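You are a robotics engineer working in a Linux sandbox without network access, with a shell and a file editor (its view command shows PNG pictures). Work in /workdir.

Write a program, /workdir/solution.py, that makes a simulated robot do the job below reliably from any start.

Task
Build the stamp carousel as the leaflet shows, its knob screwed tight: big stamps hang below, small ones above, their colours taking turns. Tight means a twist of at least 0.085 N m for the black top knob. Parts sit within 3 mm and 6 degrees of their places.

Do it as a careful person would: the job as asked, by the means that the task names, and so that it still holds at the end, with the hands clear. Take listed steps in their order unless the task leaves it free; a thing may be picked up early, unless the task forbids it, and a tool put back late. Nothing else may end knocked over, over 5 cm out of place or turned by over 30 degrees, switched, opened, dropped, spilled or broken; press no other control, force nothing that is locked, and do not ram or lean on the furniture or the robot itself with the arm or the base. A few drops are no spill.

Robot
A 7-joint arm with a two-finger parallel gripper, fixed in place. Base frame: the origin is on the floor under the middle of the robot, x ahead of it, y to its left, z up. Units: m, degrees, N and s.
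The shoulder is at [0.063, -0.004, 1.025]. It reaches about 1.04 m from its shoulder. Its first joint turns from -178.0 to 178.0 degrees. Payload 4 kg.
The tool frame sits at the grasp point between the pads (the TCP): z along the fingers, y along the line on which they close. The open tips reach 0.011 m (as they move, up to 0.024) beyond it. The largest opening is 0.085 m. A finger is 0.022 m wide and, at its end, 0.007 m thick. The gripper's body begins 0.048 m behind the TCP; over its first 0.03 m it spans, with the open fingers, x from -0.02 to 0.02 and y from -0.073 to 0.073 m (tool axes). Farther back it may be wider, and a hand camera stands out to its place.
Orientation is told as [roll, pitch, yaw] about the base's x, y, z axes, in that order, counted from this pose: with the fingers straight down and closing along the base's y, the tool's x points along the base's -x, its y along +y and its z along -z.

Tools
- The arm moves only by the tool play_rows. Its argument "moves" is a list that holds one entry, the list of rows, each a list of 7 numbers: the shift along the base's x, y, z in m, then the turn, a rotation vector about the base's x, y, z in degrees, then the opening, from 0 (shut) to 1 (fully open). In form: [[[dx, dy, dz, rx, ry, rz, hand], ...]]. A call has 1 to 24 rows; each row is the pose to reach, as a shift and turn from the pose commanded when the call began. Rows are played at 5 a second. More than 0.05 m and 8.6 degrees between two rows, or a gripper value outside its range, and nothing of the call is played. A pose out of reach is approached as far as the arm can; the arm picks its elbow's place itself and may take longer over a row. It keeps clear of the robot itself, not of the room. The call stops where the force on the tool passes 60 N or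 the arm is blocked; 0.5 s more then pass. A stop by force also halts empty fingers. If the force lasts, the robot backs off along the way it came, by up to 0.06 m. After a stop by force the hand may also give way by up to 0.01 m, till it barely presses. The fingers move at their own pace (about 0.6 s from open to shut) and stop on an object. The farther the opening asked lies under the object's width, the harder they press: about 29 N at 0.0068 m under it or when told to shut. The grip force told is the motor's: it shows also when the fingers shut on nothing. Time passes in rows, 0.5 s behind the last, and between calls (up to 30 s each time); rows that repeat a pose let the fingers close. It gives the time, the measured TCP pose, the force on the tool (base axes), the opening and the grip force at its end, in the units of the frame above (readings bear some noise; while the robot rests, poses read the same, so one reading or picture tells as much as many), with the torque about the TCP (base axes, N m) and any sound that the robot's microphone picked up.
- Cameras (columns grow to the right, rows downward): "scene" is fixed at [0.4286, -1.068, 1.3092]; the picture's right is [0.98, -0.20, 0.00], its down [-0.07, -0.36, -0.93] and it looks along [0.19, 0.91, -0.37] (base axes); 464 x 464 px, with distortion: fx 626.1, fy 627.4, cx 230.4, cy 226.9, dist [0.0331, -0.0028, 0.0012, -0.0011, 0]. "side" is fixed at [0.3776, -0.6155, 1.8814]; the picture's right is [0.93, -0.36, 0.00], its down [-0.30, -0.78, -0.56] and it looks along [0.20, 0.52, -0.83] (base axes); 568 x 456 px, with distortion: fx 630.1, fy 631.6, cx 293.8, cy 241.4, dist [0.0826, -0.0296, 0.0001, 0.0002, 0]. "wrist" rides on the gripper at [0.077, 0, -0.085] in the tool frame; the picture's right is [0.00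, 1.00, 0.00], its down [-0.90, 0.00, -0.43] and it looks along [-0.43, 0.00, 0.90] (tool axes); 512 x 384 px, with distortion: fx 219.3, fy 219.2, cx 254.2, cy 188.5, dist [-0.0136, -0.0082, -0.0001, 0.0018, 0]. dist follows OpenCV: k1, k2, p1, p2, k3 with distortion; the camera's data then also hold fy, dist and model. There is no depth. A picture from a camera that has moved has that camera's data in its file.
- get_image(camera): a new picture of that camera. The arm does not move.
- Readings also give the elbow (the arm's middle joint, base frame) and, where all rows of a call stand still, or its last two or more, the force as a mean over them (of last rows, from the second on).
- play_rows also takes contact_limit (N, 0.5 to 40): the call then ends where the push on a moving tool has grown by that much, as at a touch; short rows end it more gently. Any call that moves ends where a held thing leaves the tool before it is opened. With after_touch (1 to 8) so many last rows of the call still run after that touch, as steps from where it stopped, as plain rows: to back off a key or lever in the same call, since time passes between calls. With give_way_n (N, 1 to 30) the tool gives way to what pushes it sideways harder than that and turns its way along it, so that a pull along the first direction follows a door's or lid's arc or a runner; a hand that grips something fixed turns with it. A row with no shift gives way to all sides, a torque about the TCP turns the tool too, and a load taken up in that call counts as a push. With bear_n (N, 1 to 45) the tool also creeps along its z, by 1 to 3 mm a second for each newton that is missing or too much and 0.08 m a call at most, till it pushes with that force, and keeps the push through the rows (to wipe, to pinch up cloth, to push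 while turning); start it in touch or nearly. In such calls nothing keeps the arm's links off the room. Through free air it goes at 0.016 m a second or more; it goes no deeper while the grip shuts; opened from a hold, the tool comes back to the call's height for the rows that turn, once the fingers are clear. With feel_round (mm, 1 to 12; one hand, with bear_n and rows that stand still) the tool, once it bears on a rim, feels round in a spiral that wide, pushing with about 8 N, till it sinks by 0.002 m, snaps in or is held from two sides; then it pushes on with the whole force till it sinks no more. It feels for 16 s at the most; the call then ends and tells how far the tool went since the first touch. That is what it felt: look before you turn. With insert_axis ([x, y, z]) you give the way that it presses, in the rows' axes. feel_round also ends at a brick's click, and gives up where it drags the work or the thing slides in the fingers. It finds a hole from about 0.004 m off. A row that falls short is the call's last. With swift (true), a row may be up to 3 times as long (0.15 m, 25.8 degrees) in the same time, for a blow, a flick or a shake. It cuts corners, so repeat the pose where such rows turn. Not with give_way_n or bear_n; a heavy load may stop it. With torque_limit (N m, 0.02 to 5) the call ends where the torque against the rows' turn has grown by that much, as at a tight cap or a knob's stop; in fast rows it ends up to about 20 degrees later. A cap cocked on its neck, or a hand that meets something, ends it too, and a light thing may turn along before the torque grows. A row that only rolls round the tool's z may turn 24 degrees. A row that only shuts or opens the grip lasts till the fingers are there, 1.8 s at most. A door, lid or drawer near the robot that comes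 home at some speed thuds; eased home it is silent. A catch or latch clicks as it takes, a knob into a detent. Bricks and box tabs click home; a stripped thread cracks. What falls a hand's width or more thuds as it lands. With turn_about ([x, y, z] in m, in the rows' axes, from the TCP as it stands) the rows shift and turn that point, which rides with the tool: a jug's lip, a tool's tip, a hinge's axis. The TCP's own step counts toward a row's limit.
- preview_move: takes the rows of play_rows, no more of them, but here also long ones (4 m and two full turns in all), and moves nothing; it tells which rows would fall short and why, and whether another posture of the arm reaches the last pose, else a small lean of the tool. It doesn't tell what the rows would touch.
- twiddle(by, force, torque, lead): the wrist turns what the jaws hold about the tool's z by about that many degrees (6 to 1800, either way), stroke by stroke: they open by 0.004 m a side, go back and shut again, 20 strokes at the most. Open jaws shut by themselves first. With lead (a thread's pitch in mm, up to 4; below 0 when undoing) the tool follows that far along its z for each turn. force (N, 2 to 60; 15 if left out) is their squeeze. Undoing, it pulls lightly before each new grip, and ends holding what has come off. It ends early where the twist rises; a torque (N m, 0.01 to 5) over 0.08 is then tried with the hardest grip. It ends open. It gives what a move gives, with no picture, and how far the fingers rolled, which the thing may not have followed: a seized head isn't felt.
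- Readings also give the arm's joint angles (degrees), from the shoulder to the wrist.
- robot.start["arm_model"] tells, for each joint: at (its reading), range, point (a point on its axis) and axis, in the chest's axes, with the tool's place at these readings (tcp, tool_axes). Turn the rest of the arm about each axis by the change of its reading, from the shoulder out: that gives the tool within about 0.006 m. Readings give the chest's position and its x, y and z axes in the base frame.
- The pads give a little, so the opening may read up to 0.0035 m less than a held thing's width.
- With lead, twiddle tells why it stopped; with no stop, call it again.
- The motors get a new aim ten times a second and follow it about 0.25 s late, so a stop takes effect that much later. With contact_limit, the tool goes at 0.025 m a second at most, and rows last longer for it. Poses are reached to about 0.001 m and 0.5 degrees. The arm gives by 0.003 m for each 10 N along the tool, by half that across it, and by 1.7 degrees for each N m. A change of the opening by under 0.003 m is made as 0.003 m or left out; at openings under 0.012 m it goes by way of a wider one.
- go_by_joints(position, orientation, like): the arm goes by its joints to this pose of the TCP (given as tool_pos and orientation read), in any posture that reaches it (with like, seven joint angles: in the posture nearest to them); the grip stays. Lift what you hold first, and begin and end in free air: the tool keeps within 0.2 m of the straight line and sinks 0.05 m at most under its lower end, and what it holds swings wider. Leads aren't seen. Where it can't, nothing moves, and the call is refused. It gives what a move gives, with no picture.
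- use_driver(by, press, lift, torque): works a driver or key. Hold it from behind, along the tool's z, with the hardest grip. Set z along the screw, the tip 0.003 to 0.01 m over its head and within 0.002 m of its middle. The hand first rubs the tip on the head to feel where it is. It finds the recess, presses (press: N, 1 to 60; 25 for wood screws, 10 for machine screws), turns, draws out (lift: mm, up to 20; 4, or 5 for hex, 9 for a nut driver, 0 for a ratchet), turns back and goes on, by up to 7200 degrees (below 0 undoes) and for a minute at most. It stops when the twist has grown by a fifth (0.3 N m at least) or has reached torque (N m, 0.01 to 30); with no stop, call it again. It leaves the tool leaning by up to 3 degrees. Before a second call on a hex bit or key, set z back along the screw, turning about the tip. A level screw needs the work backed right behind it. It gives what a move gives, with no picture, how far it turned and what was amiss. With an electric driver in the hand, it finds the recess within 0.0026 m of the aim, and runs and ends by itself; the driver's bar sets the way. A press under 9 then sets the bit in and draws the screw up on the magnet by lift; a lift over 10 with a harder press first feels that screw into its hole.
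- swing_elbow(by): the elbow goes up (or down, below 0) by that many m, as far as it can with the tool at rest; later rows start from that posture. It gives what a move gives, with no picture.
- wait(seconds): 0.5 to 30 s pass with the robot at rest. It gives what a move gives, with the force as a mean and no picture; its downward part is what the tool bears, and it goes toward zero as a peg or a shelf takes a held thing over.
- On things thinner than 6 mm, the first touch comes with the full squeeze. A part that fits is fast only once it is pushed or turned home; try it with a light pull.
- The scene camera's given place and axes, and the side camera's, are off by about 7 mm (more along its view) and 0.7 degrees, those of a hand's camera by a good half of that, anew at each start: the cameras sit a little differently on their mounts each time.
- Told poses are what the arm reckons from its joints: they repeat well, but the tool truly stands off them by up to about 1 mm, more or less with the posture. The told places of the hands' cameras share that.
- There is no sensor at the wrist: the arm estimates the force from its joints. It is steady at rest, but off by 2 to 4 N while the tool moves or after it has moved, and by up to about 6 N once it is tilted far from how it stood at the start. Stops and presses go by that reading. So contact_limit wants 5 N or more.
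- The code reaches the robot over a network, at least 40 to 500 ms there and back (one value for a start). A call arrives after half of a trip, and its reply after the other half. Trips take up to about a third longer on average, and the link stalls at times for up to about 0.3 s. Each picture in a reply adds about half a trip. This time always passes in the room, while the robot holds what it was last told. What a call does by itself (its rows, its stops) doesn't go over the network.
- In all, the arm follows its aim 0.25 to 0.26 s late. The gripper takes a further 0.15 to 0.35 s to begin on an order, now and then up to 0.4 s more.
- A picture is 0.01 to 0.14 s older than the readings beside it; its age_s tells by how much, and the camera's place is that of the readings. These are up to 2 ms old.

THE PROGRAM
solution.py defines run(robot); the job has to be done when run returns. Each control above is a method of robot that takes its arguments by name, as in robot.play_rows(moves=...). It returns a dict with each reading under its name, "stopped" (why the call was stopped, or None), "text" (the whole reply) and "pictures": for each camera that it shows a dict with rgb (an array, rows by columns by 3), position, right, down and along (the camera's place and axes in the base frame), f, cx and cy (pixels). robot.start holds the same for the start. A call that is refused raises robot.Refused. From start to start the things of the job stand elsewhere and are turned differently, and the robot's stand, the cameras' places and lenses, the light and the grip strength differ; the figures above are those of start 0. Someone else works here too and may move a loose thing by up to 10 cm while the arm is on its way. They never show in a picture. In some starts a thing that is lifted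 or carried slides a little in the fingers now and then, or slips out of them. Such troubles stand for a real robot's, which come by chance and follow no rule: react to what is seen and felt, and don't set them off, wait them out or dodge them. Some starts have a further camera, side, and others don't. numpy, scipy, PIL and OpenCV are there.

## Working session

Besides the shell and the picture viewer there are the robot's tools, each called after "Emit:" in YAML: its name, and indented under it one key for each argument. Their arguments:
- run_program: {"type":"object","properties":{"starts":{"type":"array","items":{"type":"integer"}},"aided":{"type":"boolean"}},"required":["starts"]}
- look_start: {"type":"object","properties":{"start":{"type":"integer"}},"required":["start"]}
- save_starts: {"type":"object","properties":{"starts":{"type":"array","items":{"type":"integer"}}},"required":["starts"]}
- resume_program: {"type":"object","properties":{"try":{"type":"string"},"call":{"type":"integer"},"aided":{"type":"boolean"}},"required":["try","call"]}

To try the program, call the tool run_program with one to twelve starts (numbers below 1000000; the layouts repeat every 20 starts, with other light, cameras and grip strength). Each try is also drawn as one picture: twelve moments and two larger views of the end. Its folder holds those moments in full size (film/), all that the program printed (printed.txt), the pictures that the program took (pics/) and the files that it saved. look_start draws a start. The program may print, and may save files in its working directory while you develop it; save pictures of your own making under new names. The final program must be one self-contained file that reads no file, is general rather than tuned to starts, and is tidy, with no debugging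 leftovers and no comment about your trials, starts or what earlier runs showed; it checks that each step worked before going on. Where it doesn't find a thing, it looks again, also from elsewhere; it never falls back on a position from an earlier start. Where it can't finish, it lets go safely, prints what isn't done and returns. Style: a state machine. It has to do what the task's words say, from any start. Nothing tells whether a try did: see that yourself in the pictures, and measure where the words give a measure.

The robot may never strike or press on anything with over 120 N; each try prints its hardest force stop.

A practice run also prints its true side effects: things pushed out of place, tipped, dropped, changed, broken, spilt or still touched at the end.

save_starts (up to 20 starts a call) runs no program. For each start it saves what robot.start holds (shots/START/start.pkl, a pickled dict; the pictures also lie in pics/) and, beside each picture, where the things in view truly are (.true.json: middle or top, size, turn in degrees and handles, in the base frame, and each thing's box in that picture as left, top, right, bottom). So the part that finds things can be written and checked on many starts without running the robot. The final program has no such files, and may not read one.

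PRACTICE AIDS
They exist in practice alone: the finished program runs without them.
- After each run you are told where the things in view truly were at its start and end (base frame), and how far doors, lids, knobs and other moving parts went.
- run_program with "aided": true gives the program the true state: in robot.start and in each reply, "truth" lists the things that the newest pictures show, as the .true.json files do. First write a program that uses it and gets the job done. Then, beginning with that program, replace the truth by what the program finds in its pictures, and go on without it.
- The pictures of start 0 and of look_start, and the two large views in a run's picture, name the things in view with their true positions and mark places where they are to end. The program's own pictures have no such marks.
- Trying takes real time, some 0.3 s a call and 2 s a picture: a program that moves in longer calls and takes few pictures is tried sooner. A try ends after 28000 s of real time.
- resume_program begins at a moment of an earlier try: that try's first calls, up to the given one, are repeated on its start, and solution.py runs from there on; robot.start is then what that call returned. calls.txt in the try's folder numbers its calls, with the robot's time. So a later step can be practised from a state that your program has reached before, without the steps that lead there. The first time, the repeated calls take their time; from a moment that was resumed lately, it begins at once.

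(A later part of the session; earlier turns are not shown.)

```bash
cd /workdir; cat src/p5_bench.py src/p6_plans.py
```

```text
# ------------------------------------------------------------------- what is on the bench

@dataclass(frozen=True)
class Step:
    """A step of the leaflet, and how its part is held."""
    name: str
    kinds: tuple            # stamps: the two colours that take turns
    seat: float             # height of the part's underside over the board, when in place
    tilt: float             # the lower a part goes, the more the hand leans to pass the rod
    grip_point: tuple       # where the part is between the pads, in mm in the tool frame


STEPS = (Step("the lower sleeve", (SLEEVE,), 16 * MM, 52, (0, 0, 12)),
         Step("the lower washer", (WASHER,), 72 * MM, 52, (-3, 0, 16)),
         Step("the big wheel", (BIG_WHEEL,), 75 * MM, 30, (0, 0, 16)),
         Step("the big stamps", (RED, BLUE), 37 * MM, 20, (-3, 0, 18)),
         Step("the upper sleeve", (SLEEVE,), 99 * MM, 38, (0, 0, 12)),
         Step("the upper washer", (WASHER,), 155 * MM, 20, (-3, 0, 18)),
         Step("the small wheel", (SMALL_WHEEL,), 158 * MM, 30, (0, 0, 16)),
         Step("the small stamps", (GREEN, YELLOW), 128 * MM, 20, (-3, 0, 18)),
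         Step("the knob", (KNOB,), 183.5 * MM, 0, (0, 0, 16)))

# A stamp goes into the fork at the bearing ENTRY, and turns the wheel on to PARKED, which
# brings up the next fork.
ENTRY, PARKED = 150, 210


class Bench:
    """What is known of the carousel and of the parts round it."""

    def __init__(self, foot):
        self.rod = foot.position    # where the rod's axis meets the board
        self.yaw = 0.0              # of the board
        self.done = 0               # steps that are finished
        self.wheel = None           # the top wheel on the rod
        self.forks = []             # the kind of stamp in each of its forks, or None
        self.first_fork = 0         # one of the forks that take the first colour
        self.fork = 0               # the fork that is being worked on
        self.loose = []             # parts that lie about
        self.strays = []            # parts that have turned up since the last survey
        self.pegs = []              # columns: the pins that sleeves and washers wait on
        self.places = []            # points on the board at which a part may be set down

    @property
    def board(self):
        """Height of the board's top."""
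        return self.rod[2]

    @property
    def step(self):
        return STEPS[self.done]

    @property
    def kind(self):
        """The kind of part that is due."""
        return self.step.kinds[(self.fork - self.first_fork) % len(self.step.kinds)]

    def step_for(self, kind):
        return next(step for step in STEPS[self.done:] if kind in step.kinds)

    def still_due(self):
        """How many parts of each kind are not yet in place."""
        due = Counter()
        for step in STEPS[self.done:]:
            due.update({kind: 3 if kind.family == "stamp" else 1 for kind in step.kinds})
        return due - Counter(self.forks)

    def fork_point(self, radius, fork=None):
        """A point on the middle line of a fork, level with the top of the wheel's plate."""
        direction = level(60 * (self.fork if fork is None else fork))
        return carry(self.wheel.pose, radius * direction + UP * PLATE)

    # ---- room

    def carousel(self):
        """The carousel, as far as it is built, as columns."""
        x, y = self.rod[:2]
        return [(x, y, FOOT.radius, self.board + FOOT.height), (x, y, SLEEVE.radius, self.board + ROD_TOP)] + [
            (x, y, step.kinds[0].radius, self.board + step.seat + step.kinds[0].height)
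            for step in STEPS[:self.done + (self.done == len(STEPS) - 1)]
            if step.kinds[0].family in ("wheel", "knob")]

    def obstacles(self, but=None):
        return self.carousel() + self.pegs + [
            column for part in self.loose + self.strays if part is not but for column in part.columns()]

    def is_in_way(self, part):
        """Whether a part stands where the big stamps are brought in, or are going to hang."""
        x, y, radius, top = np.array(part.columns()).T
        needed = np.where(top > self.board + 40 * MM, 112 * MM, 85 * MM)
        return bool(np.any(np.hypot(x - self.rod[0], y - self.rod[1]) - radius < needed))

    def map_board(self):
        """Notes the board's bearing, its pegs and its extent, from how the parts are laid out."""
        wheels = [wrap(part.yaw - ENTRY, 60) for part in self.loose if part.kind.rim]
        self.yaw = float(np.clip(min(wheels, key=abs, default=0), -5, 5))
        self.pegs = [(*part.position[:2], 5 * MM, self.board + 15 * MM)
                     for part in self.loose if part.kind in (SLEEVE, WASHER)]
        points = np.array([self.rod[:2]] + [part.position[:2] for part in self.loose], np.float32)
        hull, (low, high) = cv2.convexHull(points), np.percentile(points, (0, 100), axis=0)
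        self.places = [np.array([x, y, self.board]) for x in np.arange(low[0], high[0], 20 * MM)
                       for y in np.arange(low[1], high[1], 20 * MM)
                       if cv2.pointPolygonTest(hull, (float(x), float(y)), True) > -5 * MM]

    # ---- loose parts

    def beside_carousel(self, view):
        return view.behind(*(self.rod + lathe((0, radius / MM), ((top - self.board) / MM, radius / MM))
                             for _, _, radius, top in self.carousel()))

    def find(self, views, kind, count):
        """Up to so many loose parts of a kind: on the board, or else fallen over or off it."""
        floors = (self.board, self.board - BOARD)
        ways = [(standing_guesses, floor) for floor in floors]
        if kind is WASHER:
            ways.insert(0, (standing_guesses, self.board + PEG))
        elif not kind.rim:
            ways += [(lying_guesses, floor) for floor in floors]
        found = []
        for guesses, floor in ways:
            found = surest(found + search(views, kind, guesses, floor))
            if sum(part.support > 0.85 for part in found) >= count:
                break
        return found[:count]

    def take_stock(self, views):
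        views = [self.beside_carousel(view) for view in views]
        self.loose = [part for kind, count in self.still_due().items() for part in self.find(views, kind, count)]
        self.strays = []

    def notice_strays(self, view, near):
        """Notes parts that a picture shows round a point, where none was known."""
        view = self.beside_carousel(view).behind(*(part.bulk() for part in self.loose + self.strays))
        self.strays += [part for kind in self.still_due() for part in self.find([view], kind, 1)
                        if part.support > GOOD and apart(part.position, near) < 0.15]

    def shortage(self):
        """How many parts of the kind that is due were not seen for sure."""
        return self.still_due()[self.kind] - sum(
            part.kind is self.kind and part.support > GOOD for part in self.loose)

    # ---- the carousel

    def fit_wheel(self, wheel, views):
        """A wheel on the rod, measured anew."""
        views = [view.without(np.max([view.mask(stamp.colour) for stamp in (RED, BLUE, GREEN, YELLOW)], axis=0))
                 for view in views]
        freedom = shifts(2 * MM, X, Y) + shifts(1 * MM, UP) + turns(2, X, Y) + SPINNING
        return fit(best_yaw(wheel, views[0]), views, freedom)

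    def track(self, view):
        """Measures the rod's place and the top wheel's pose. Tells whether they were in view."""
        seen = self.fit_wheel(self.wheel, [view]) if self.wheel else fit(standing(FOOT, self.rod), [view], ON_TABLE)
        if seen.in_view < 45:
            return False
        if seen.support < 0.25:
            raise Setback("the carousel is not where it was")
        if seen.support > 0.7:
            self.rod = self.rod + (seen.point(12 * MM) - self.rod) * (0.5, 0.5, 0)
        self.wheel = self.wheel and seen
        return True

    def hung_stamp(self, views, kind, fork):
        """The stamp of that kind in a fork, or None."""
        wheel = self.wheel.kind
        seen = max((fit(standing(kind, self.fork_point(radius, fork) - UP * kind.sink), views,
                        shifts(4 * MM, X, Y) + shifts(1 * MM, UP))
                    for radius in (wheel.seat, wheel.seat + 9 * MM)), key=lambda part: part.support)
        return seen if seen.support > FAIR else None

    def recount_forks(self, views):
        self.wheel = self.fit_wheel(self.wheel, views)
        for fork in range(6):
            self.forks[fork] = next((kind for kind in self.step.kinds if self.hung_stamp(views, kind, fork)), None)
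            if self.forks[fork]:
                self.first_fork = fork - self.step.kinds.index(self.forks[fork])

    def on_rod(self, views):
        """The part that is due, if the pictures show it on the rod near its seat; or None."""
        kind, seat = self.kind, self.step.seat
        place = standing(SLEEVE_RIM if kind is SLEEVE else kind, self.rod + UP * seat, ENTRY)
        if kind.rim:
            seen = self.fit_wheel(place, views)
        elif kind is KNOB:
            seen = fit(place, views, shifts(1 * MM, X, Y) + shifts(4 * MM, UP))
        else:
            rod = self.rod + lathe(((seat + kind.height) / MM, 3), (ROD_TOP / MM, 3))
            seen = fit(place, [view.behind(rod) for view in views], shifts(1 * MM, X, Y, UP), 3)
        return seen if seen.support > (0.4 if kind is SLEEVE else FAIR) else None

    def is_seated(self, part):
        return part is not None and abs(part.position[2] - self.board - self.step.seat) < 4 * MM

    def finish_step(self, part=None):
        if self.kind.rim:
            self.wheel, self.forks, self.first_fork = part, [None] * 6, 0
        self.done += 1


# ------------------------------------------------------------------------------ grasps

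SPARE = 15 * MM     # by so much the fingers open wider than a part
ROOMY = 9 * MM      # more room round the hand than this is no better


class Grasp(NamedTuple):
    merit: float    # the room round the hand, less something for awkwardness
    aim: np.ndarray
    handy: bool     # the part can go on to its place from it or, if it lies, be stood up


def viewpoint(aim):
    """The aim from which a part is looked at before it is taken."""
    return shifted(aim, 30 * MM * (UP - level(aim[3])))


def grip_point_for(step, tilt, height):
    """Where a part goes between the pads, so that they keep off a floor that far under it."""
    point = np.array(step.grip_point) * MM
    depth = (hand_rotation(0, tilt) @ (point - PAD_CORNER))[2]
    return PAD_CORNER + (point - PAD_CORNER) * min(1, (height - min(0.2 * height, MM)) / depth)


def plan_grasp(arm, bench, part):
    """The best way to take a part, or None."""
    kind, step = part.kind, bench.step_for(part.kind)
    centre = part.point(kind.grip_height)
    if abs(part.axis[2]) > 0.7:
        height = centre[2] - min(part.position[2], part.point(kind.height)[2], bench.board)
        headings = range(-165, 166, 15)
        handy = [(heading, step.tilt if part.upright else 55) for heading in headings]
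    else:
        height = kind.grip_width / 2
        headings = (bearing(-part.axis), bearing(part.axis))
        handy = [(headings[0], tilt) for tilt in (55, 45)]
    makeshift = [(heading, tilt) for heading in headings for tilt in (10, 25, 40)]
    points, obstacles = hand_points(round((kind.grip_width + SPARE) / MM)), bench.obstacles(but=part)
    for holds, penalty in ((handy, 0), (makeshift, 20 * MM)):
        grasps = []
        for heading, tilt in holds:
            aim = aim_at(centre, grip_point_for(step, tilt, height), heading, tilt)
            if arm.reaches(aim, viewpoint(aim), shifted(aim, 80 * MM * UP)):
                room = clearance(carry(pose_of(aim), points), obstacles)
                if room > 1.5 * MM:
                    merit = min(room, ROOMY) - abs(heading) * 0.015 * MM - penalty
                    grasps.append(Grasp(merit, aim, holds is handy))
        if grasps:
            return max(grasps, key=lambda grasp: grasp.merit)
    return None


def upright_tilt(held):
    """The hand's tilt at which the part that it holds is upright."""
    return float(np.degrees(np.arctan2(held.axis[0], -held.axis[2])))


def plan_putting_down(arm, bench, held):
    """An aim that sets the held part on a free place of the board, from which it can be taken
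    well. It is stood upright if the hand can lean that far. None if there is no such place."""
    kind, tilt, height = held.kind, upright_tilt(held), held.kind.grip_height
    spread = kind.radius
    if not -50 < tilt < 60:
        tilt, height, spread = tilt - np.copysign(90, tilt), kind.grip_width / 2, kind.grip_height
    points, obstacles = hand_points(round((kind.grip_width + SPARE) / MM)), bench.obstacles()
    places = sorted(bench.places, key=lambda place: -min(clearance(place[None], obstacles, 0.2), spread + 30 * MM))
    best_merit, best_aim = -1.0, None
    for place in [place for place in places if not bench.is_in_way(standing(kind, place))][:40]:
        for heading in sorted(range(-150, 181, 30), key=abs):
            aim = aim_at(place + UP * height, held.point(kind.grip_height), heading, tilt)
            part = Part(kind, pose_of(aim) @ held.pose)
            if bench.is_in_way(part) or not arm.reaches(aim, shifted(aim, 120 * MM * UP)):
                continue
            room = min(clearance(carry(pose_of(aim), points), obstacles),
                       min(clearance(np.array([[x, y, bench.board]]), obstacles, 0.2) - radius
                           for x, y, radius, _ in part.columns()))
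            grasp = room > 4 * MM and plan_grasp(arm, bench, part)
            merit = grasp.merit + min(room, ROOMY) if grasp else -0.5
            if merit > 1.6 * ROOMY:
                return aim
            if room > 4 * MM and merit > best_merit:
                best_merit, best_aim = merit, aim
    return best_aim
```

```bash
cd /workdir; cat src/p7_job.py
```

```text
# --------------------------------------------------------------------------------- job

# Aims from which the hand looks for the foot.
LOOKOUTS = ((0.55, 0.02, 1.05, 0, 25), (0.5, 0.25, 1.1, 0, 30), (0.5, -0.25, 1.1, 0, 30),
            (0.65, 0.0, 1.15, 0, 35))
# Aims from the foot: those that calibrate the camera, and those that show the loose parts.
CALIBRATION_ROUND = ((-0.13, 0, 0.19, 0, 25), (-0.10, 0.17, 0.14, -60, 40),
                     (-0.13, 0.07, 0.14, -45, 0), (-0.12, 0, 0.13, 0, 55),
                     (-0.13, -0.07, 0.14, 45, 0), (-0.10, -0.17, 0.14, 60, 40))
SURVEY_ROUND = ((-0.14, 0, 0.28, 0, 25), (-0.13, -0.16, 0.24, 0, 25), (-0.13, 0.17, 0.24, 0, 25))
WIDER_ROUND = ((-0.10, 0.33, 0.24, 0, 25), (0, 0.17, 0.24, -50, 35), (-0.2, 0, 0.24, 0, 15),
               (0, -0.17, 0.24, 20, 35), (-0.10, -0.30, 0.24, 0, 25))

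CARRY_HEIGHT = 70 * MM      # over the board: clear of the tallest loose part
SLIDE = 14 * MM             # so far a part may slide down in the fingers and still be held
TIGHT = 0.17                # N m, twice what is asked, as the readings are rough
PATIENCE = 9                # setbacks in a row


class State(Enum):
    START = auto()          # find the foot, calibrate, find the parts
    CHOOSE = auto()         # decide which part to take
    GRASP = auto()
    THREAD = auto()         # sleeves, washers and wheels go over the rod
    HANG = auto()           # a stamp goes into a fork ...
    PARK = auto()           # ... turns the wheel on, and is let down
    REGRIP = auto()         # a stamp that already hangs is taken, to turn the wheel on
    MOUNT = auto()          # the knob is started on the rod's thread ...
    SCREW = auto()          # ... is run down ...
    TIGHTEN = auto()        # ... and made tight
    CHECK = auto()          # look whether the part is in its place
    PUT_DOWN = auto()       # set the held part where it can be taken better
    RECOVER = auto()        # get the hand free after a setback
    UNWIND = auto()         # the same, and get the joints away from their ends
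    SURVEY = auto()         # find everything anew
    FINISH = auto()
    GIVE_UP = auto()
    DONE = auto()


PLACING = {"sleeve": State.THREAD, "washer": State.THREAD, "wheel": State.THREAD,
           "stamp": State.HANG, "knob": State.MOUNT}


class Builder:
    """The state machine. Each state is a method that returns the next state."""

    def __init__(self, robot):
        self.robot, self.arm = robot, Arm(robot)
        self.bench = None
        self.tint = None            # the board's colour in the camera
        self.target = None          # the part that is to be taken
        self.held = None            # the part in the hand, posed in the tool frame
        self.setbacks = 0           # since a part last went into its place

    def run(self):
        state = State.START
        while state is not State.DONE:
            try:
                state = getattr(self, state.name.lower())()
            except (Setback, self.robot.Refused) as trouble:
                state = self.after(trouble, state)

    def after(self, trouble, state):
        """The state that follows a trouble."""
        print(f"Setback in {state.name}: {trouble}")
        self.setbacks += 1
        if self.arm.held_width is None:
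            self.held = None
        if self.setbacks > PATIENCE or state is State.FINISH:
            return State.GIVE_UP
        if not self.bench:
            return State.START
        return State.UNWIND if isinstance(trouble, OutOfReach) else State.RECOVER

    # ---- seeing

    def look(self):
        return View(self.robot.get_image(camera="wrist")["pictures"]["wrist"], self.arm, self.tint)

    def look_round(self, bench, aims):
        views = []
        for aim in aims:
            opening = None if self.held else FULL_OPENING
            self.travel(self.free_above(shifted(np.array(aim, float), bench.rod), opening, bench), opening, bench)
            view = self.look()
            views.append(view.behind(carry(view.tool, self.held.bulk())) if self.held else view)
        return views

    def inspect_rod(self):
        """The part that is due, if a close look shows it on the rod; or None."""
        bench, step = self.bench, self.bench.step
        aim = aim_at(bench.rod + UP * (step.seat + bench.kind.grip_height), UP * 70 * MM, 0, max(step.tilt, 20))
        self.travel(self.free_above(aim))
        return bench.on_rod([self.look()])

    def look_at_work(self):
        """Measures how the part sits in the hand, and tracks the carousel."""
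        view = self.look()
        part = seen_in_hand(view, Part(self.held.kind, view.tool @ self.held.pose))
        self.held.pose = np.linalg.inv(view.tool) @ part.pose
        return self.bench.track(view.behind(part.bulk()))

    # ---- moving

    def free_air(self, opening, bench):
        """A test for aims: whether the hand, with what it holds, is well clear of everything."""
        widths = {round(width / MM) for width in (self.arm.width, opening) if width is not None}
        bulk = np.concatenate([hand_points(width) for width in widths] + ([self.held.bulk()] if self.held else []))
        obstacles = bench.obstacles()

        def is_free(aim):
            points = carry(pose_of(aim), bulk)
            return (points[:, 2].min() > bench.board + CARRY_HEIGHT and not self.arm.is_cramped(aim)
                    and clearance(points, obstacles) > ROOMY)
        return is_free

    def free_above(self, aim, opening=None, bench=None):
        """The lowest aim in free air, at or over the given one."""
        is_free = self.free_air(opening, bench or self.bench)
        while not is_free(aim):
            aim = self.arm.drawn_in(shifted(aim, 5 * MM * UP))
        return aim

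    def travel(self, aim, opening=None, bench=None):
        """Goes up, across and down to an aim, no higher than it takes to clear everything."""
        is_free = self.free_air(opening, bench or self.bench)
        for height in itertools.count(max(self.arm.aim[2], aim[2]), 10 * MM):
            start, end = (self.arm.drawn_in(shifted(low, UP * (height - low[2]))) for low in (self.arm.aim, aim))
            if all(is_free(on_way) for on_way in [start] + between(start, end, 15 * MM)):
                break
        if height > self.arm.aim[2] + MM:
            self.arm.move(start)
        if opening is not None:
            self.arm.opening = opening
        self.arm.move(end, end, aim, aim)

    def back_off(self, distance):
        self.arm.settle(self.arm.drawn_in(shifted(self.arm.aim, -distance * self.arm.pose[:3, 2])))

    # ---- holding

    def take(self, part, aim):
        """Lowers the open hand over a part and grips it."""
        kind = part.kind
        self.travel(shifted(aim, UP * max(20 * MM, kind.height - kind.grip_height + 14 * MM)))
        if not self.arm.feel(aim) and self.arm.aim[2] > aim[2] + 1.5 * MM:
            raise Setback("the hand met something on its way down")
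        self.arm.settle(aim)
        if not self.arm.grip(kind.grip_width):
            self.arm.open(kind.grip_width + SPARE)
            raise Setback(f"the fingers missed the {kind.name}")
        pose = np.linalg.inv(self.arm.pose) @ part.pose
        pose[1, 3] -= carry(pose, UP * kind.grip_height)[1]     # the pads centre it
        self.held = Part(kind, pose)

    def let_go(self):
        width, self.held = self.held.kind.grip_width, None
        self.arm.open(width + 11 * MM)

    def holding_at(self, point, heading=0.0, height=0.0):
        """The aim that holds the part upright, with that height of its axis at `point`."""
        return aim_at(point, self.held.point(height), heading, upright_tilt(self.held))

    def held_height(self):
        """Height of the held part's underside over the board."""
        return carry(self.arm.pose, self.held.position)[2] - self.bench.board

    def bring_over_rod(self, heading=0.0):
        """Carries the part to just over the rod's tip, with a look at both on the way."""
        if self.held.kind.rim:      # near the rod, a wheel would hide the carousel
            self.travel(self.free_above(self.arm.aim))
            self.look_at_work()
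        short = level(heading) * max(30 * MM, upright_tilt(self.held) * 1.8 * MM)
        self.travel(self.holding_at(self.bench.rod - short + UP * (ROD_TOP + SLIDE + 4 * MM), heading))
        self.look_at_work()
        over = self.holding_at(self.bench.rod + UP * (ROD_TOP + SLIDE), heading)
        self.arm.move(shifted(over, 4 * MM * UP))
        self.arm.settle(over)

    def lower_to(self, height, step):
        """Lowers the part's underside to a height. Tells whether it got there untouched."""
        drop = self.held_height() - height
        return drop < 0.5 * MM or self.arm.feel(shifted(self.arm.aim, -drop * UP), step=step)

    def work_down(self, seat):
        """Lowers the part along the rod till it bears on its seat, feeling round where it catches."""
        for _ in range(5):
            if (self.lower_to(ROD_SHOULDER - 5 * MM, 2 * MM) and self.lower_to(seat + SLIDE, 10 * MM)
                    and self.lower_to(seat - 10 * MM, 2 * MM)):
                raise Setback("the part found no seat")
            if self.held_height() > seat + SLIDE:
                self.arm.feel_round()
            if self.held_height() < seat + SLIDE:
                return
        if self.held_height() > ROD_SHOULDER - 3 * MM:
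            raise Setback("the part does not go over the rod's tip")

    # ---- states

    def start(self):
        self.arm.opening = FULL_OPENING
        for lookout in LOOKOUTS:
            self.arm.swing(np.array(lookout, float))
            view = self.look()
            foot = find_foot(view)
            if foot:
                break
        else:
            raise Setback("the foot is nowhere to be seen")
        self.tint = view.tint
        views = [view] + self.look_round(Bench(foot), CALIBRATION_ROUND)
        mount = calibrate(views, [foot]).mount
        marks = [part for kind in (BIG_WHEEL, SMALL_WHEEL)
                 for part in surest(search(views, kind, standing_guesses, foot.position[2]))[:1]]
        self.arm.calibration = calibrate(views, [foot] + marks, mount)
        self.bench = Bench(foot)
        self.bench.take_stock(views)
        self.bench.map_board()
        return State.CHOOSE

    def choose(self):
        bench = self.bench
        if bench.done == len(STEPS):
            return State.FINISH
        if bench.kind.family == "stamp":
            bench.fork = round((ENTRY + 15 - bench.wheel.yaw) / 60) % 6
            if bench.forks[bench.fork]:
                return State.REGRIP
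        merits = {}
        for part in bench.loose:
            in_way = bench.is_in_way(part) and self.setbacks < PATIENCE / 2
            grasp = (in_way or part.kind is bench.kind) and plan_grasp(self.arm, bench, part)
            if grasp:
                merits[part] = (in_way, part.support > GOOD, part.upright,
                                grasp.merit - 0.005 * apart(part.position, bench.rod))
        if not merits:
            raise Setback(f"no {bench.kind.name} is to be seen within reach")
        self.target = max(merits, key=merits.get)
        return State.GRASP

    def grasp(self):
        bench, part = self.bench, self.target
        opening = part.kind.grip_width + SPARE
        self.travel(self.free_above(viewpoint(plan_grasp(self.arm, bench, part).aim), opening), opening)
        view = self.look()
        seen = fit(part, [view], table_freedom(part))
        if seen.support < FAIR or apart(seen.position, part.position) > 8 * MM:
            raise Setback(f"the {part.kind.name} is not where it was")
        on_head = part.kind is KNOB and seen.upright and shows_hole(view, seen)
        part.pose = (upturned(seen) if on_head else seen).pose
        bench.notice_strays(view, part.position)
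        grasp = plan_grasp(self.arm, bench, part)
        if not grasp:
            raise Setback(f"there is no room to take the {part.kind.name}")
        bench.loose.remove(part)
        self.take(part, grasp.aim)
        self.arm.move(shifted(grasp.aim, 20 * MM * UP), step=10 * MM)
        if grasp.handy and part.upright and part.kind is bench.kind:
            return PLACING[part.kind.family]
        return State.PUT_DOWN

    def thread(self):
        kind, seat, heading = self.held.kind, self.bench.step.seat, 0.0
        if kind.rim:
            yaw = bearing((hand_rotation(0, self.arm.aim[4]) @ self.held.pose[:3, :3])[:, 0])
            heading = wrap(ENTRY + self.bench.yaw - yaw, 60)
        self.bring_over_rod(heading)
        try:
            self.work_down(seat)
        except Slipped:
            if self.held_height() > ROD_SHOULDER:
                raise
            self.arm.open(kind.grip_width + SPARE)      # it has run down the rod by itself
            self.lower_to(seat + 3 * MM, 10 * MM)
        self.let_go()
        self.back_off(55 * MM)
        return State.CHECK

    def hang(self):
        bench, kind = self.bench, self.held.kind
        wheel = bench.wheel.kind

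        def neck_at(radius):
            return self.holding_at(bench.fork_point(radius), height=kind.sink - 11 * MM)

        self.travel(self.free_above(neck_at(BIG_WHEEL.radius + 35 * MM)))    # not over the wheels
        self.travel(neck_at(wheel.radius + kind.radius + 5 * MM))
        if not self.look_at_work():
            raise Setback("the wheel is not in view")
        mouth = neck_at(wheel.radius + 7 * MM)
        self.arm.settle(mouth)
        if not self.arm.feel(neck_at(wheel.seat), force=6):
            self.arm.settle(neck_at(wheel.radius + kind.radius + 5 * MM))
            raise Setback("the stamp did not go into its fork")
        return State.PARK

    def park(self):
        bench, kind, wheel = self.bench, self.held.kind, self.bench.wheel
        now, end = (wheel.yaw + 60 * bench.fork) % 360, PARKED + bench.yaw

        def over_seat(angle, lift):
            seat = wheel.point(PLATE) + (wheel.kind.seat + 0.5 * MM) * level(angle)
            return self.holding_at(seat, height=kind.sink - lift)

        angles = np.linspace(now, end, int(abs(end - now) / 4) + 2)[1:]
        if not self.arm.feel(*(over_seat(angle, 10 * MM) for angle in angles), force=9):
            raise Setback("the wheel does not turn")
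        bench.wheel = standing(wheel.kind, wheel.position, wheel.yaw + end - now)
        self.arm.feel(over_seat(end, 3.5 * MM), over_seat(end, 3.5 * MM), force=5, step=2.5 * MM)
        self.let_go()
        self.back_off(30 * MM)
        return State.CHECK

    def regrip(self):
        bench, kind = self.bench, self.bench.forks[self.bench.fork]

        def aim_for(stamp):
            return aim_at(stamp.point(kind.grip_height), np.array(bench.step.grip_point) * MM, 0, bench.step.tilt)

        stamp = standing(kind, bench.fork_point(bench.wheel.kind.seat) - UP * kind.sink)
        self.travel(self.free_above(viewpoint(aim_for(stamp))), kind.grip_width + 11 * MM)
        view = self.look()
        bench.track(view)
        stamp = bench.hung_stamp([view], kind, bench.fork)
        if not stamp:
            raise Setback("the stamp is not in its fork")
        self.take(stamp, aim_for(stamp))
        self.arm.settle(shifted(self.arm.aim, 9 * MM * UP))
        return State.PARK

    def mount(self):
        self.bring_over_rod()
        if self.arm.feel(shifted(self.arm.aim, -(SLIDE + 10 * MM) * UP), force=5, step=1.5 * MM):
            raise Setback("the knob missed the rod")
        self.arm.feel_round()
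        for roll in (140, 0, -140):     # back till the threads meet, then on
            self.arm.press_and_roll(roll)
        seated = self.arm.aim
        self.arm.move(seated)
        self.arm.feel(shifted(seated, 7 * MM * UP), force=5, step=1.5 * MM)     # a light pull
        if self.arm.pose[2, 3] > seated[2] + 3 * MM:
            raise Setback("the knob has not caught the thread")
        self.arm.move(seated)
        return State.SCREW

    def screw(self):
        self.held = None
        for _ in range(5):
            stopped = self.arm.twiddle(by=900, force=15, torque=0.12, lead=1.0)
            if self.arm.width < KNOB.grip_width:
                raise Setback("the knob is not on the rod")
            self.arm.settle(np.array([*self.bench.rod[:2], *self.arm.aim[2:4], 0]))
            if stopped:
                return State.TIGHTEN
        raise Setback("the knob does not run down")

    def tighten(self):
        """Turns the knob on by single degrees, till the wrist feels that it is tight."""
        def twist():
            self.arm.move(self.arm.aim - (0, 0, 0, 1, 0))
            return self.arm.reading["torque"][2]

        self.arm.settle(self.arm.aim - (0, 0, 0, min(self.arm.roll, 0), 0))
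        idle = np.mean([twist() for _ in range(6)])
        if not self.arm.grip(KNOB.grip_width):
            raise Setback("the knob is not on the rod")
        twists = [twist() for _ in range(3)]
        while np.mean(twists[-3:]) - idle < TIGHT:
            if len(twists) > 25:
                raise Setback("the knob does not come tight")
            twists.append(twist())
        self.arm.open(KNOB.grip_width + SPARE)
        self.back_off(45 * MM)
        return State.CHECK

    def check(self):
        bench, kind, view = self.bench, self.bench.kind, self.look()
        if not kind.rim:
            bench.track(view)
        if kind.family == "stamp":
            stamp = bench.hung_stamp([view], kind, bench.fork)
            if not stamp:
                raise Setback("the stamp is not in its fork")
            known, bench.forks[bench.fork] = bench.forks[bench.fork], kind
            seat = bench.fork_point(bench.wheel.kind.seat) - UP * kind.sink
            if not known and np.linalg.norm(stamp.position - seat) > 2.6 * MM:
                return State.REGRIP
            if all(bench.forks) and kind is bench.step.kinds[1]:
                bench.finish_step()
            elif known:
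                self.setbacks += 1
                return State.CHOOSE
        else:
            part = bench.on_rod([view])
            if not bench.is_seated(part):
                raise Setback(f"the {kind.name} is not in its place")
            bench.finish_step(part)
        self.setbacks = 0
        return State.CHOOSE

    def put_down(self):
        self.set_down()
        self.setbacks += 1
        return State.CHOOSE if self.setbacks <= PATIENCE else State.GIVE_UP

    def set_down(self):
        aim = plan_putting_down(self.arm, self.bench, self.held)
        if aim is None:
            raise Setback(f"there is no room to put the {self.held.kind.name} down")
        self.travel(shifted(aim, 15 * MM * UP))
        self.arm.feel(shifted(aim, -6 * MM * UP), force=5, step=1.5 * MM)
        part = Part(self.held.kind, pose_of(aim) @ self.held.pose)
        self.let_go()
        self.arm.settle(shifted(aim, 30 * MM * UP))
        self.bench.loose.append(part)

    def free_hand(self):
        """Leaves a stamp in the fork that it is in, and rises into free air."""
        bench = self.bench
        if not self.held:
            self.arm.open(max(self.arm.width, KNOB.grip_width + 8 * MM))
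        elif self.held.kind.family == "stamp" and bench.wheel and self.held_height() < bench.step.seat + 20 * MM:
            if apart(carry(self.arm.pose, self.held.position), bench.rod) < bench.wheel.kind.radius:
                self.let_go()
        self.arm.settle(self.free_above(self.arm.aim))

    def recover(self):
        self.free_hand()
        return State.SURVEY

    def unwind(self):
        self.arm.raise_elbow()
        self.free_hand()
        self.arm.swing(np.array(LOOKOUTS[0], float))
        return State.SURVEY

    def survey(self):
        bench = self.bench
        views = self.look_round(bench, SURVEY_ROUND)
        if not bench.wheel:
            for foot in surest(search(views, FOOT, standing_guesses, bench.board))[:1]:
                bench.rod = foot.position
        elif bench.kind.family == "stamp":
            bench.recount_forks(views)
        bench.take_stock(views)
        if self.held:
            retry = self.held.kind is bench.kind and self.setbacks % 2 == 1 and abs(
                upright_tilt(self.held) - bench.step.tilt) < 8
            return PLACING[bench.kind.family] if retry else State.PUT_DOWN
        if bench.shortage() > 0:
            part = bench.kind.family != "stamp" and self.inspect_rod()
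            if part and part.kind is KNOB:
                grip_point = np.array(bench.step.grip_point) * MM
                aim = aim_at(np.append(bench.rod[:2], part.point(KNOB.grip_height)[2]), grip_point, -90, 0)
                self.travel(aim, KNOB.grip_width + SPARE)
                return State.SCREW
            if part and bench.is_seated(part):
                bench.finish_step(part)
            else:
                bench.take_stock(views + self.look_round(bench, WIDER_ROUND))
        return State.CHOOSE

    def finish(self):
        self.travel(shifted(np.array(SURVEY_ROUND[0], float), self.bench.rod))
        print("The carousel is built, and its knob is tight.")
        return State.DONE

    def give_up(self):
        """Sets down what the hand holds, gets clear, and tells what is left."""
        if self.bench:
            with suppress(Setback, self.robot.Refused):
                self.free_hand()
                if self.held:
                    self.set_down()
                self.arm.settle(self.free_above(self.arm.aim))
        left = STEPS[self.bench.done:] if self.bench else STEPS
        print("Not done:", ", ".join(step.name for step in left) or "moving the hand away")
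        return State.DONE


def run(robot):
    Builder(robot).run()
```

```bash
cd /workdir; cat build.sh tail_dev.py fault_dev.py tr.sh sum.sh ed.py t13.py; ls runs | tail -30
```

```text
#!/bin/bash
cd /workdir
case "$1" in
 final) cat src/p*.py > solution.py;;
 fault) cat src/p*.py tail_dev.py fault_dev.py $2 > solution.py; python - <<P
s=open('solution.py').read().replace("_js.load(open('/workdir/plan.json'))",open('plan.json').read().strip()); open('solution.py','w').write(s)
P
 ;;
 *) cat src/p*.py tail_dev.py > solution.py;;
esac
python -m py_compile solution.py && (python -m pyflakes solution.py 2>/dev/null || true)


# ---- development only
import pickle as _pk, traceback as _tb
_TR, _CALLS = [], []
def _say(*a): _TR.append(' '.join(str(x) for x in a))
class _Spy:
    def __init__(s, robot):
        s._r = robot; s.start = robot.start; s.Refused = robot.Refused; s.n = 0; s.npic = 0
        _CALLS.append(('start', {}, s._strip(robot.start))); s.hook = None
    def _strip(s, r):
        r = dict(r); r['pictures'] = {c: {k: v for k, v in p.items() if k != 'rgb'} for c, p in (r.get('pictures') or {}).items()}
        return r
    def __getattr__(s, name):
        f = getattr(s._r, name)
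        def call(**kw):
            s.n += 1
            try: r = f(**kw)
            except s.Refused as e:
                _CALLS.append((name, kw, str(e))); _say('   REFUSED', s.n, name, e); raise
            _CALLS.append((name, kw, s._strip(r)))
            if name == 'get_image': s.npic += 1; _say('   pic', s.npic, 'call', s.n)
            elif r.get('stopped') or name != 'play_rows' or len(kw) > 1 or 'sound' in r['text'] or 'hear' in r['text']:
                _say('   call', s.n, name, {k: v for k, v in kw.items() if k not in ('moves', 'like', 'orientation', 'position')}, r['tool_pos'], 'F', r['force'], 'w', r['grip_width'], (r.get('stopped') or '')[:60], {k: v for k, v in r.items() if 'sound' in k or 'hear' in k or 'roll' in k or 'went' in k})
            return r
        return call
_fit = fit
def fit(part, views, freedom, reach=6):
    import sys
    out = _fit(part, views, freedom, reach); who = sys._getframe(1).f_code.co_name
    if who == '<genexpr>': who = sys._getframe(2).f_code.co_name
    if who not in ('search', 'find_foot', '<listcomp>'):
        _say('     fit', who, part.kind.name, 'at', out.position.round(4), 'd', ((out.point(part.kind.grip_height) - part.point(part.kind.grip_height)) * 1000).round(1), 'lean', np.degrees(out.axis[:2]).round(1), ('yaw %.1f' % out.yaw) if part.kind.rim else '', 'sup %.2f/%d' % (out.support, out.in_view))
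    return out
def _wrap(name):
    f = getattr(Builder, name)
    def g(self, *a):
        b = self.bench
        _say('%s t=%s step=%d fork=%d' % (name.upper(), self.arm.reading['time_s'], b.done if b else 0, b.fork if b else 0), *a)
        r = f(self, *a); b = self.bench
        if name == 'grasp' and b.strays: _say('   STRAYS', [(p.kind.name, p.upright, p.position.round(3).tolist(), round(p.support, 2)) for p in b.strays])
        if name in ('start', 'survey'): _say('   rod', b.rod.round(4), 'yaw %.1f' % b.yaw, [k and k.colour for k in b.forks], '; '.join('%s%s %s %.2f' % (p.kind.name.replace(' stamp', ''), '' if p.upright else ' LYING %d' % bearing(p.axis), (p.position * 1000).round().astype(int).tolist(), p.support) for p in b.loose))
        return r
    setattr(Builder, name, g)
for _s in State:
    if _s is not State.DONE: _wrap(_s.name.lower())
_wrap('after')
_settle = Arm.settle
def _st(self, aim):
    n = self.robot.n; _settle(self, aim); _say('     settle', aim.round(4).tolist(), 'err', ((self.pose[:3, 3] - aim[:3]) * 1000).round(1), 'F', self.reading['force'])
Arm.settle = _st
def run(robot):
    try: Builder(_Spy(robot)).run()
    except Exception:
        _say(_tb.format_exc()); raise
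    finally:
        open('trace.txt', 'w').write('\n'.join(_TR) + '\n'); _pk.dump(_CALLS, open('calls.pkl', 'wb'))

# ---- fault injection (development only): the fingers open for a moment, some rows after the lift began
import random as _rnd, json as _js
_PLAN = _js.load(open('/workdir/plan.json'))
class _Faulty:
    def __init__(s, robot):
        s._real = robot; s.start = robot.start; s.Refused = robot.Refused; s.left = None; s.spy = None
    def __getattr__(s, name): return getattr(s._real, name)
    def play_rows(s, **kw):
        rows = [list(r) for r in kw['moves'][0]]
        if s.left is None or len(kw) > 1 or rows[-1][6] > 0:
            s.left = None
            return s._real.play_rows(**kw)
        if s.left >= len(rows):
            s.left -= len(rows); return s._real.play_rows(**kw)
        k, s.left = s.left, None
        rows = rows[:k + 3]
        for r in rows[k:]: r[6] = s.spy.width / FULL_OPENING + 0.08
        s._real.play_rows(moves=[rows]); s.spy.n += 1; _CALLS.append(('x', {}, ''))
        r = s._real.play_rows(moves=[[[0, 0, 0, 0, 0, 0, 0]] * 2])
        r['stopped'] = 'INJECTED the held thing left the tool; the commanded pose is now the measured one'
        return r
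def _faulty_builder(robot):
    f = _Faulty(robot); spy = _Spy(f); f.spy = spy
    spy.rng = _rnd.Random(int(robot.start['pictures']['wrist']['rgb'].sum()) + _PLAN.get('seed', 0)); spy.width = 0.02
    b = Builder(spy); b.faulty = f; b.had = Counter()
    return b
def _arm_fault(name):
    f = getattr(Builder, name)
    def g(self):
        k = self.held.kind; step = self.bench.done; rng = self.robot.rng
        p = _PLAN['p'].get(str(step), 0)
        if self.had[step] < _PLAN.get('max', 1) and self.setbacks == 0 and rng.random() < p:
            self.had[step] += 1; self.robot.width = self.arm.width
            self.faulty.left = rng.randrange(*_PLAN['rows'])
            _say('   FAULT', self.faulty.left, k.name)
        return f(self)
    setattr(Builder, name, g)
for _n in ('thread', 'hang', 'mount'): _arm_fault(_n)
def run(robot):
    try: _faulty_builder(robot).run()
    except Exception:
        _say(_tb.format_exc()); raise
    finally:
        open('trace.txt', 'w').write('\n'.join(_TR) + '\n'); _pk.dump(_CALLS, open('calls.pkl', 'wb'))
#!/bin/bash
# tr.sh run n_before n_after [k]: context round k-th AFTER
f=runs/$1/trace.txt
n=$(grep -n "^AFTER" $f | sed -n "${4:-1}p" | cut -d: -f1)
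sed -n "$((n-$2)),$((n+$3))p" $f | cut -c1-${W:-230}
#!/bin/bash
# sum.sh run : states in short, setbacks in full
grep -E "^[A-Z]|FAULT|STRAYS|INJECTED|left the tool|^   rod" runs/$1/trace.txt | python3 -c "
import sys,re
last=None;n=0
for l in sys.stdin:
    l=l.rstrip(); w=l.split()
    if w[0] in('CHOOSE','RECOVER','GRASP','CHECK','PARK','HANG','THREAD','START','MOUNT','SCREW','TIGHTEN','SURVEY'): continue
    if w[0]=='rod':
        odd=[p.strip() for p in l.split('] ',2)[-1].split(';') if 'LYING' in p or (p.split() and p.split()[-1][0].isdigit() and float(p.split()[-1])<.8)]
        l='      odd: '+'; '.join(odd) if odd else ''
    elif w[0]=='call': l='   lost at '+re.search(r'\[.*?\]',l)[0]+' call '+w[1]
    l=l.replace('np.False_','LYING').replace('np.True_','up').replace('np.float64','').replace('State.','').replace(' fork=0','')
    key=re.sub(r't=\S+','',l)
    if l and key!=last: print(l[:${W:-200}])
    last=key if l else last
"
def sub(f,a,b,n=1):
    f='/workdir/src/'+f; s=open(f).read(); assert s.count(a)==n,(f,a,s.count(a)); open(f,'w').write(s.replace(a,b))
from ds import *
def survey_views(run,t0,n=8):
    P,b=bench_for(run); L=open(f'runs/{run}/trace.txt').read().split('\n')
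    i=next(i for i,l in enumerate(L) if l.startswith(f'SURVEY t={t0}')); ks=[]
    for l in L[i+1:]:
        if re.match('[A-Z]',l): break
        if l.startswith('   pic'): ks.append(int(l.split()[1]))
    b.done=int(re.search(r'step=(\d)',L[i])[1])
    return b,[mk(P[k],b.tint,b.cal) for k in ks]
def first_survey(run,step):
    L=open(f'runs/{run}/trace.txt').read().split('\n')
    return survey_views(run,next(re.search(r't=(\S+)',l)[1] for l in L if l.startswith('SURVEY') and f'step={step}' in l))
if __name__=='__main__':
    ims=[]
    for run,c in (('019_start29',(.681,.101,.76)),('019_start31',(.692,.134,.755))):
        b,V=first_survey(run,2); print(len(V))
        ims+=[crop(v,c,96,2) for v in V[:3]]
    grid(ims,3)
016_start9
017_start0
017_start20
017_start28
017_start8
018_start21
018_start22
018_start23
018_start24
018_start25
019_start26
019_start27
019_start29
019_start30
019_start31
019_start32
020_start33
020_start34
020_start35
020_start36
020_start37
020_start38
020_start39
020_start40
020_start41
020_start42
020_start43
020_start44
021_start33
022_start33
```

```bash
cd /workdir; ./build.sh dev; cp -r src src_v3
```

```text
(no output)
```

Emit:
run_program:
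  starts: [33,45,46,47]

```text
start 33: the program ran to its end; ended at 926 s after 476 calls; force stops 0; side effects: none; picture: runs/023_start33/film.png
truly, at the start (base frame, m): carousel foot middle [0.728, 0.018, 0.841], turned -88.0 degrees; steel sleeve middle [0.576, 0.076, 0.772], turned -88.0 degrees; white washer middle [0.629, 0.077, 0.754], turned -88.0 degrees; big stamp wheel middle [0.74, 0.193, 0.756], turned -88.0 degrees; big red stamp middle [0.627, 0.143, 0.773], turned -88.0 degrees; big blue stamp middle [0.569, 0.141, 0.773], turned -88.0 degrees; big red stamp middle [0.625, 0.205, 0.773], turned -88.0 degrees; big blue stamp middle [0.567, 0.203, 0.773], turned -88.0 degrees; big red stamp middle [0.566, 0.265, 0.773], turned -88.0 degrees; big blue stamp middle [0.624, 0.267, 0.773], turned -88.0 degrees; steel sleeve middle [0.58, -0.048, 0.772], turned -88.0 degrees; white washer middle [0.633, -0.047, 0.754], turned -88.0 degrees; small stamp wheel middle [0.757, -0.146, 0.756], turned -88.0 degrees; small green stamp middle [0.634, -0.113, 0.768], turned -88.0 degrees; small yellow stamp middle [0.576, -0.114, 0.768], turned -88.0 degrees; small green stamp middle [0.636, -0.175, 0.768], turned -88.0 degrees
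truly, at the end (base frame, m): carousel foot middle [0.727, 0.017, 0.841], turned -89.0 degrees; steel sleeve middle [0.727, 0.017, 0.871], turned -84.0 degrees; white washer middle [0.727, 0.017, 0.9], turned -14.0 degrees; big stamp wheel middle [0.727, 0.017, 0.831], turned -87.0 degrees; big red stamp middle [0.675, 0.043, 0.81], turned -148.0 degrees; big blue stamp middle [0.725, 0.075, 0.81], turned 151.0 degrees; big red stamp middle [0.776, 0.049, 0.81], turned 92.0 degrees; big blue stamp middle [0.779, -0.009, 0.81], turned 33.0 degrees; big red stamp middle [0.731, -0.041, 0.81], turned -27.0 degrees; big blue stamp middle [0.679, -0.016, 0.81], turned -87.0 degrees; steel sleeve middle [0.727, 0.017, 0.788], turned -102.0 degrees; white washer middle [0.728, 0.017, 0.817], turned -168.0 degrees; small stamp wheel middle [0.727, 0.017, 0.914], turned -90.0 degrees; small green stamp middle [0.692, 0.037, 0.896], turned -151.0 degrees; small yellow stamp middle [0.728, 0.058, 0.896], turned 148.0 degrees; small green stamp middle [0.762, 0.038, 0.896], turned 90.0 degrees
Setback in THREAD: the part found no seat
Setback in THREAD: the part found no seat
Setback in THREAD: the part slipped out of the fingers
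The carousel is built, and its knob is tight.

start 45: the program ran to its end; ended at 885 s after 431 calls; force stops 0; side effects: none; picture: runs/023_start45/film.png
truly, at the start (base frame, m): carousel foot middle [0.72, 0.052, 0.841], turned -91.0 degrees; steel sleeve middle [0.571, 0.116, 0.772], turned -91.0 degrees; white washer middle [0.624, 0.116, 0.754], turned -91.0 degrees; big stamp wheel middle [0.739, 0.227, 0.756], turned -91.0 degrees; big red stamp middle [0.625, 0.182, 0.773], turned -91.0 degrees; big blue stamp middle [0.567, 0.183, 0.773], turned -91.0 degrees; big red stamp middle [0.625, 0.244, 0.773], turned -91.0 degrees; big blue stamp middle [0.567, 0.245, 0.773], turned -91.0 degrees; big red stamp middle [0.568, 0.307, 0.773], turned -91.0 degrees; big blue stamp middle [0.626, 0.306, 0.773], turned -91.0 degrees; steel sleeve middle [0.569, -0.007, 0.772], turned -91.0 degrees; white washer middle [0.622, -0.008, 0.754], turned -91.0 degrees; small stamp wheel middle [0.742, -0.113, 0.756], turned -91.0 degrees; small green stamp middle [0.621, -0.074, 0.768], turned -91.0 degrees; small yellow stamp middle [0.563, -0.073, 0.768], turned -91.0 degrees; small green stamp middle [0.62, -0.136, 0.768], turned -91.0 degrees
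truly, at the end (base frame, m): carousel foot middle [0.717, 0.052, 0.841], turned -66.0 degrees; steel sleeve middle [0.717, 0.052, 0.788], turned -65.0 degrees; white washer middle [0.717, 0.052, 0.9], turned -163.0 degrees; big stamp wheel middle [0.717, 0.052, 0.831], turned -64.0 degrees; big red stamp middle [0.659, 0.057, 0.81], turned -123.0 degrees; big blue stamp middle [0.692, 0.104, 0.81], turned 177.0 degrees; big red stamp middle [0.75, 0.1, 0.81], turned 117.0 degrees; big blue stamp middle [0.775, 0.048, 0.81], turned 57.0 degrees; big red stamp middle [0.743, 0.0, 0.81], turned -3.0 degrees; big blue stamp middle [0.686, 0.003, 0.81], turned -62.0 degrees; steel sleeve middle [0.717, 0.052, 0.871], turned -64.0 degrees; white washer middle [0.717, 0.052, 0.817], turned -119.0 degrees; small stamp wheel middle [0.717, 0.052, 0.914], turned -67.0 degrees; small green stamp middle [0.677, 0.056, 0.896], turned -126.0 degrees; small yellow stamp middle [0.701, 0.087, 0.896], turned 176.0 degrees; small green stamp middle [0.741, 0.082, 0.896], turned 113.0 degrees
Setback in CHECK: the carousel is not where it was
The carousel is built, and its knob is tight.

start 46: the program ran to its end; ended at 796 s after 406 calls; force stops 0; side effects: none; picture: runs/023_start46/film.png
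truly, at the start (base frame, m): carousel foot middle [0.717, 0.032, 0.841], turned -88.0 degrees; steel sleeve middle [0.565, 0.089, 0.772], turned -88.0 degrees; white washer middle [0.618, 0.091, 0.754], turned -88.0 degrees; big stamp wheel middle [0.729, 0.207, 0.756], turned -88.0 degrees; big red stamp middle [0.616, 0.157, 0.773], turned -88.0 degrees; big blue stamp middle [0.558, 0.155, 0.773], turned -88.0 degrees; big red stamp middle [0.614, 0.219, 0.773], turned -88.0 degrees; big blue stamp middle [0.556, 0.217, 0.773], turned -88.0 degrees; big red stamp middle [0.554, 0.279, 0.773], turned -88.0 degrees; big blue stamp middle [0.612, 0.281, 0.773], turned -88.0 degrees; steel sleeve middle [0.569, -0.035, 0.772], turned -88.0 degrees; white washer middle [0.622, -0.033, 0.754], turned -88.0 degrees; small stamp wheel middle [0.747, -0.132, 0.756], turned -88.0 degrees; small green stamp middle [0.624, -0.099, 0.768], turned -88.0 degrees; small yellow stamp middle [0.566, -0.101, 0.768], turned -88.0 degrees; small green stamp middle [0.626, -0.161, 0.768], turned -88.0 degrees
truly, at the end (base frame, m): carousel foot middle [0.716, 0.032, 0.841], turned -87.0 degrees; steel sleeve middle [0.716, 0.032, 0.871], turned -85.0 degrees; white washer middle [0.716, 0.031, 0.9], turned -120.0 degrees; big stamp wheel middle [0.717, 0.032, 0.831], turned -85.0 degrees; big red stamp middle [0.664, 0.057, 0.81], turned -147.0 degrees; big blue stamp middle [0.712, 0.089, 0.81], turned 154.0 degrees; big red stamp middle [0.764, 0.064, 0.81], turned 93.0 degrees; big blue stamp middle [0.768, 0.008, 0.81], turned 34.0 degrees; big red stamp middle [0.722, -0.025, 0.81], turned -25.0 degrees; big blue stamp middle [0.669, -0.002, 0.81], turned -85.0 degrees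; steel sleeve middle [0.716, 0.032, 0.788], turned -101.0 degrees; white washer middle [0.717, 0.032, 0.817], turned 161.0 degrees; small stamp wheel middle [0.716, 0.031, 0.914], turned -88.0 degrees; small green stamp middle [0.681, 0.05, 0.896], turned -148.0 degrees; small yellow stamp middle [0.715, 0.07, 0.896], turned 150.0 degrees; small green stamp middle [0.75, 0.053, 0.896], turned 91.0 degrees
The carousel is built, and its knob is tight.

start 47: the program ran to its end; ended at 858 s after 522 calls; force stops 0; side effects: none; picture: runs/023_start47/film.png
truly, at the start (base frame, m): carousel foot middle [0.727, 0.021, 0.841], turned -89.0 degrees; steel sleeve middle [0.575, 0.079, 0.772], turned -89.0 degrees; white washer middle [0.628, 0.08, 0.754], turned -89.0 degrees; big stamp wheel middle [0.74, 0.196, 0.756], turned -89.0 degrees; big red stamp middle [0.627, 0.146, 0.773], turned -89.0 degrees; big blue stamp middle [0.569, 0.145, 0.773], turned -89.0 degrees; big red stamp middle [0.625, 0.208, 0.773], turned -89.0 degrees; big blue stamp middle [0.567, 0.207, 0.773], turned -89.0 degrees; big red stamp middle [0.566, 0.269, 0.773], turned -89.0 degrees; big blue stamp middle [0.624, 0.27, 0.773], turned -89.0 degrees; steel sleeve middle [0.579, -0.045, 0.772], turned -89.0 degrees; white washer middle [0.632, -0.043, 0.754], turned -89.0 degrees; small stamp wheel middle [0.756, -0.143, 0.756], turned -89.0 degrees; small green stamp middle [0.633, -0.109, 0.768], turned -89.0 degrees; small yellow stamp middle [0.575, -0.111, 0.768], turned -89.0 degrees; small green stamp middle [0.635, -0.171, 0.768], turned -89.0 degrees
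truly, at the end (base frame, m): carousel foot middle [0.727, 0.021, 0.841], turned -89.0 degrees; steel sleeve middle [0.727, 0.021, 0.871], turned -87.0 degrees; white washer middle [0.727, 0.021, 0.817], turned 61.0 degrees; big stamp wheel middle [0.727, 0.021, 0.831], turned -88.0 degrees; big red stamp middle [0.676, 0.048, 0.81], turned -149.0 degrees; big blue stamp middle [0.726, 0.078, 0.81], turned 150.0 degrees; big red stamp middle [0.776, 0.051, 0.81], turned 90.0 degrees; big blue stamp middle [0.778, -0.006, 0.81], turned 32.0 degrees; big red stamp middle [0.729, -0.037, 0.81], turned -28.0 degrees; big blue stamp middle [0.678, -0.01, 0.81], turned -88.0 degrees; steel sleeve middle [0.727, 0.021, 0.788], turned -103.0 degrees; white washer middle [0.727, 0.02, 0.9], turned 174.0 degrees; small stamp wheel middle [0.727, 0.021, 0.914], turned -150.0 degrees; small green stamp middle [0.727, 0.061, 0.896], turned 149.0 degrees; small yellow stamp middle [0.762, 0.041, 0.896], turned 89.0 degrees; small green stamp middle [0.761, 0.002, 0.896], turned 30.0 degrees
Setback in HANG: the part slipped out of the fingers
Setback in CHOOSE: no small yellow stamp is to be seen within reach
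Setback in CHOOSE: no small yellow stamp is to be seen within reach
Setback in CHOOSE: no small yellow stamp is to be seen within reach
Setback in CHOOSE: no small yellow stamp is to be seen within reach
Setback in CHOOSE: no small yellow stamp is to be seen within reach
Setback in CHOOSE: no small yellow stamp is to be seen within reach
Setback in CHOOSE: no small yellow stamp is to be seen within reach
Setback in CHOOSE: no small yellow stamp is to be seen within reach
Setback in CHOOSE: no small yellow stamp is to be seen within reach
Not done: the small stamps, the knob
```

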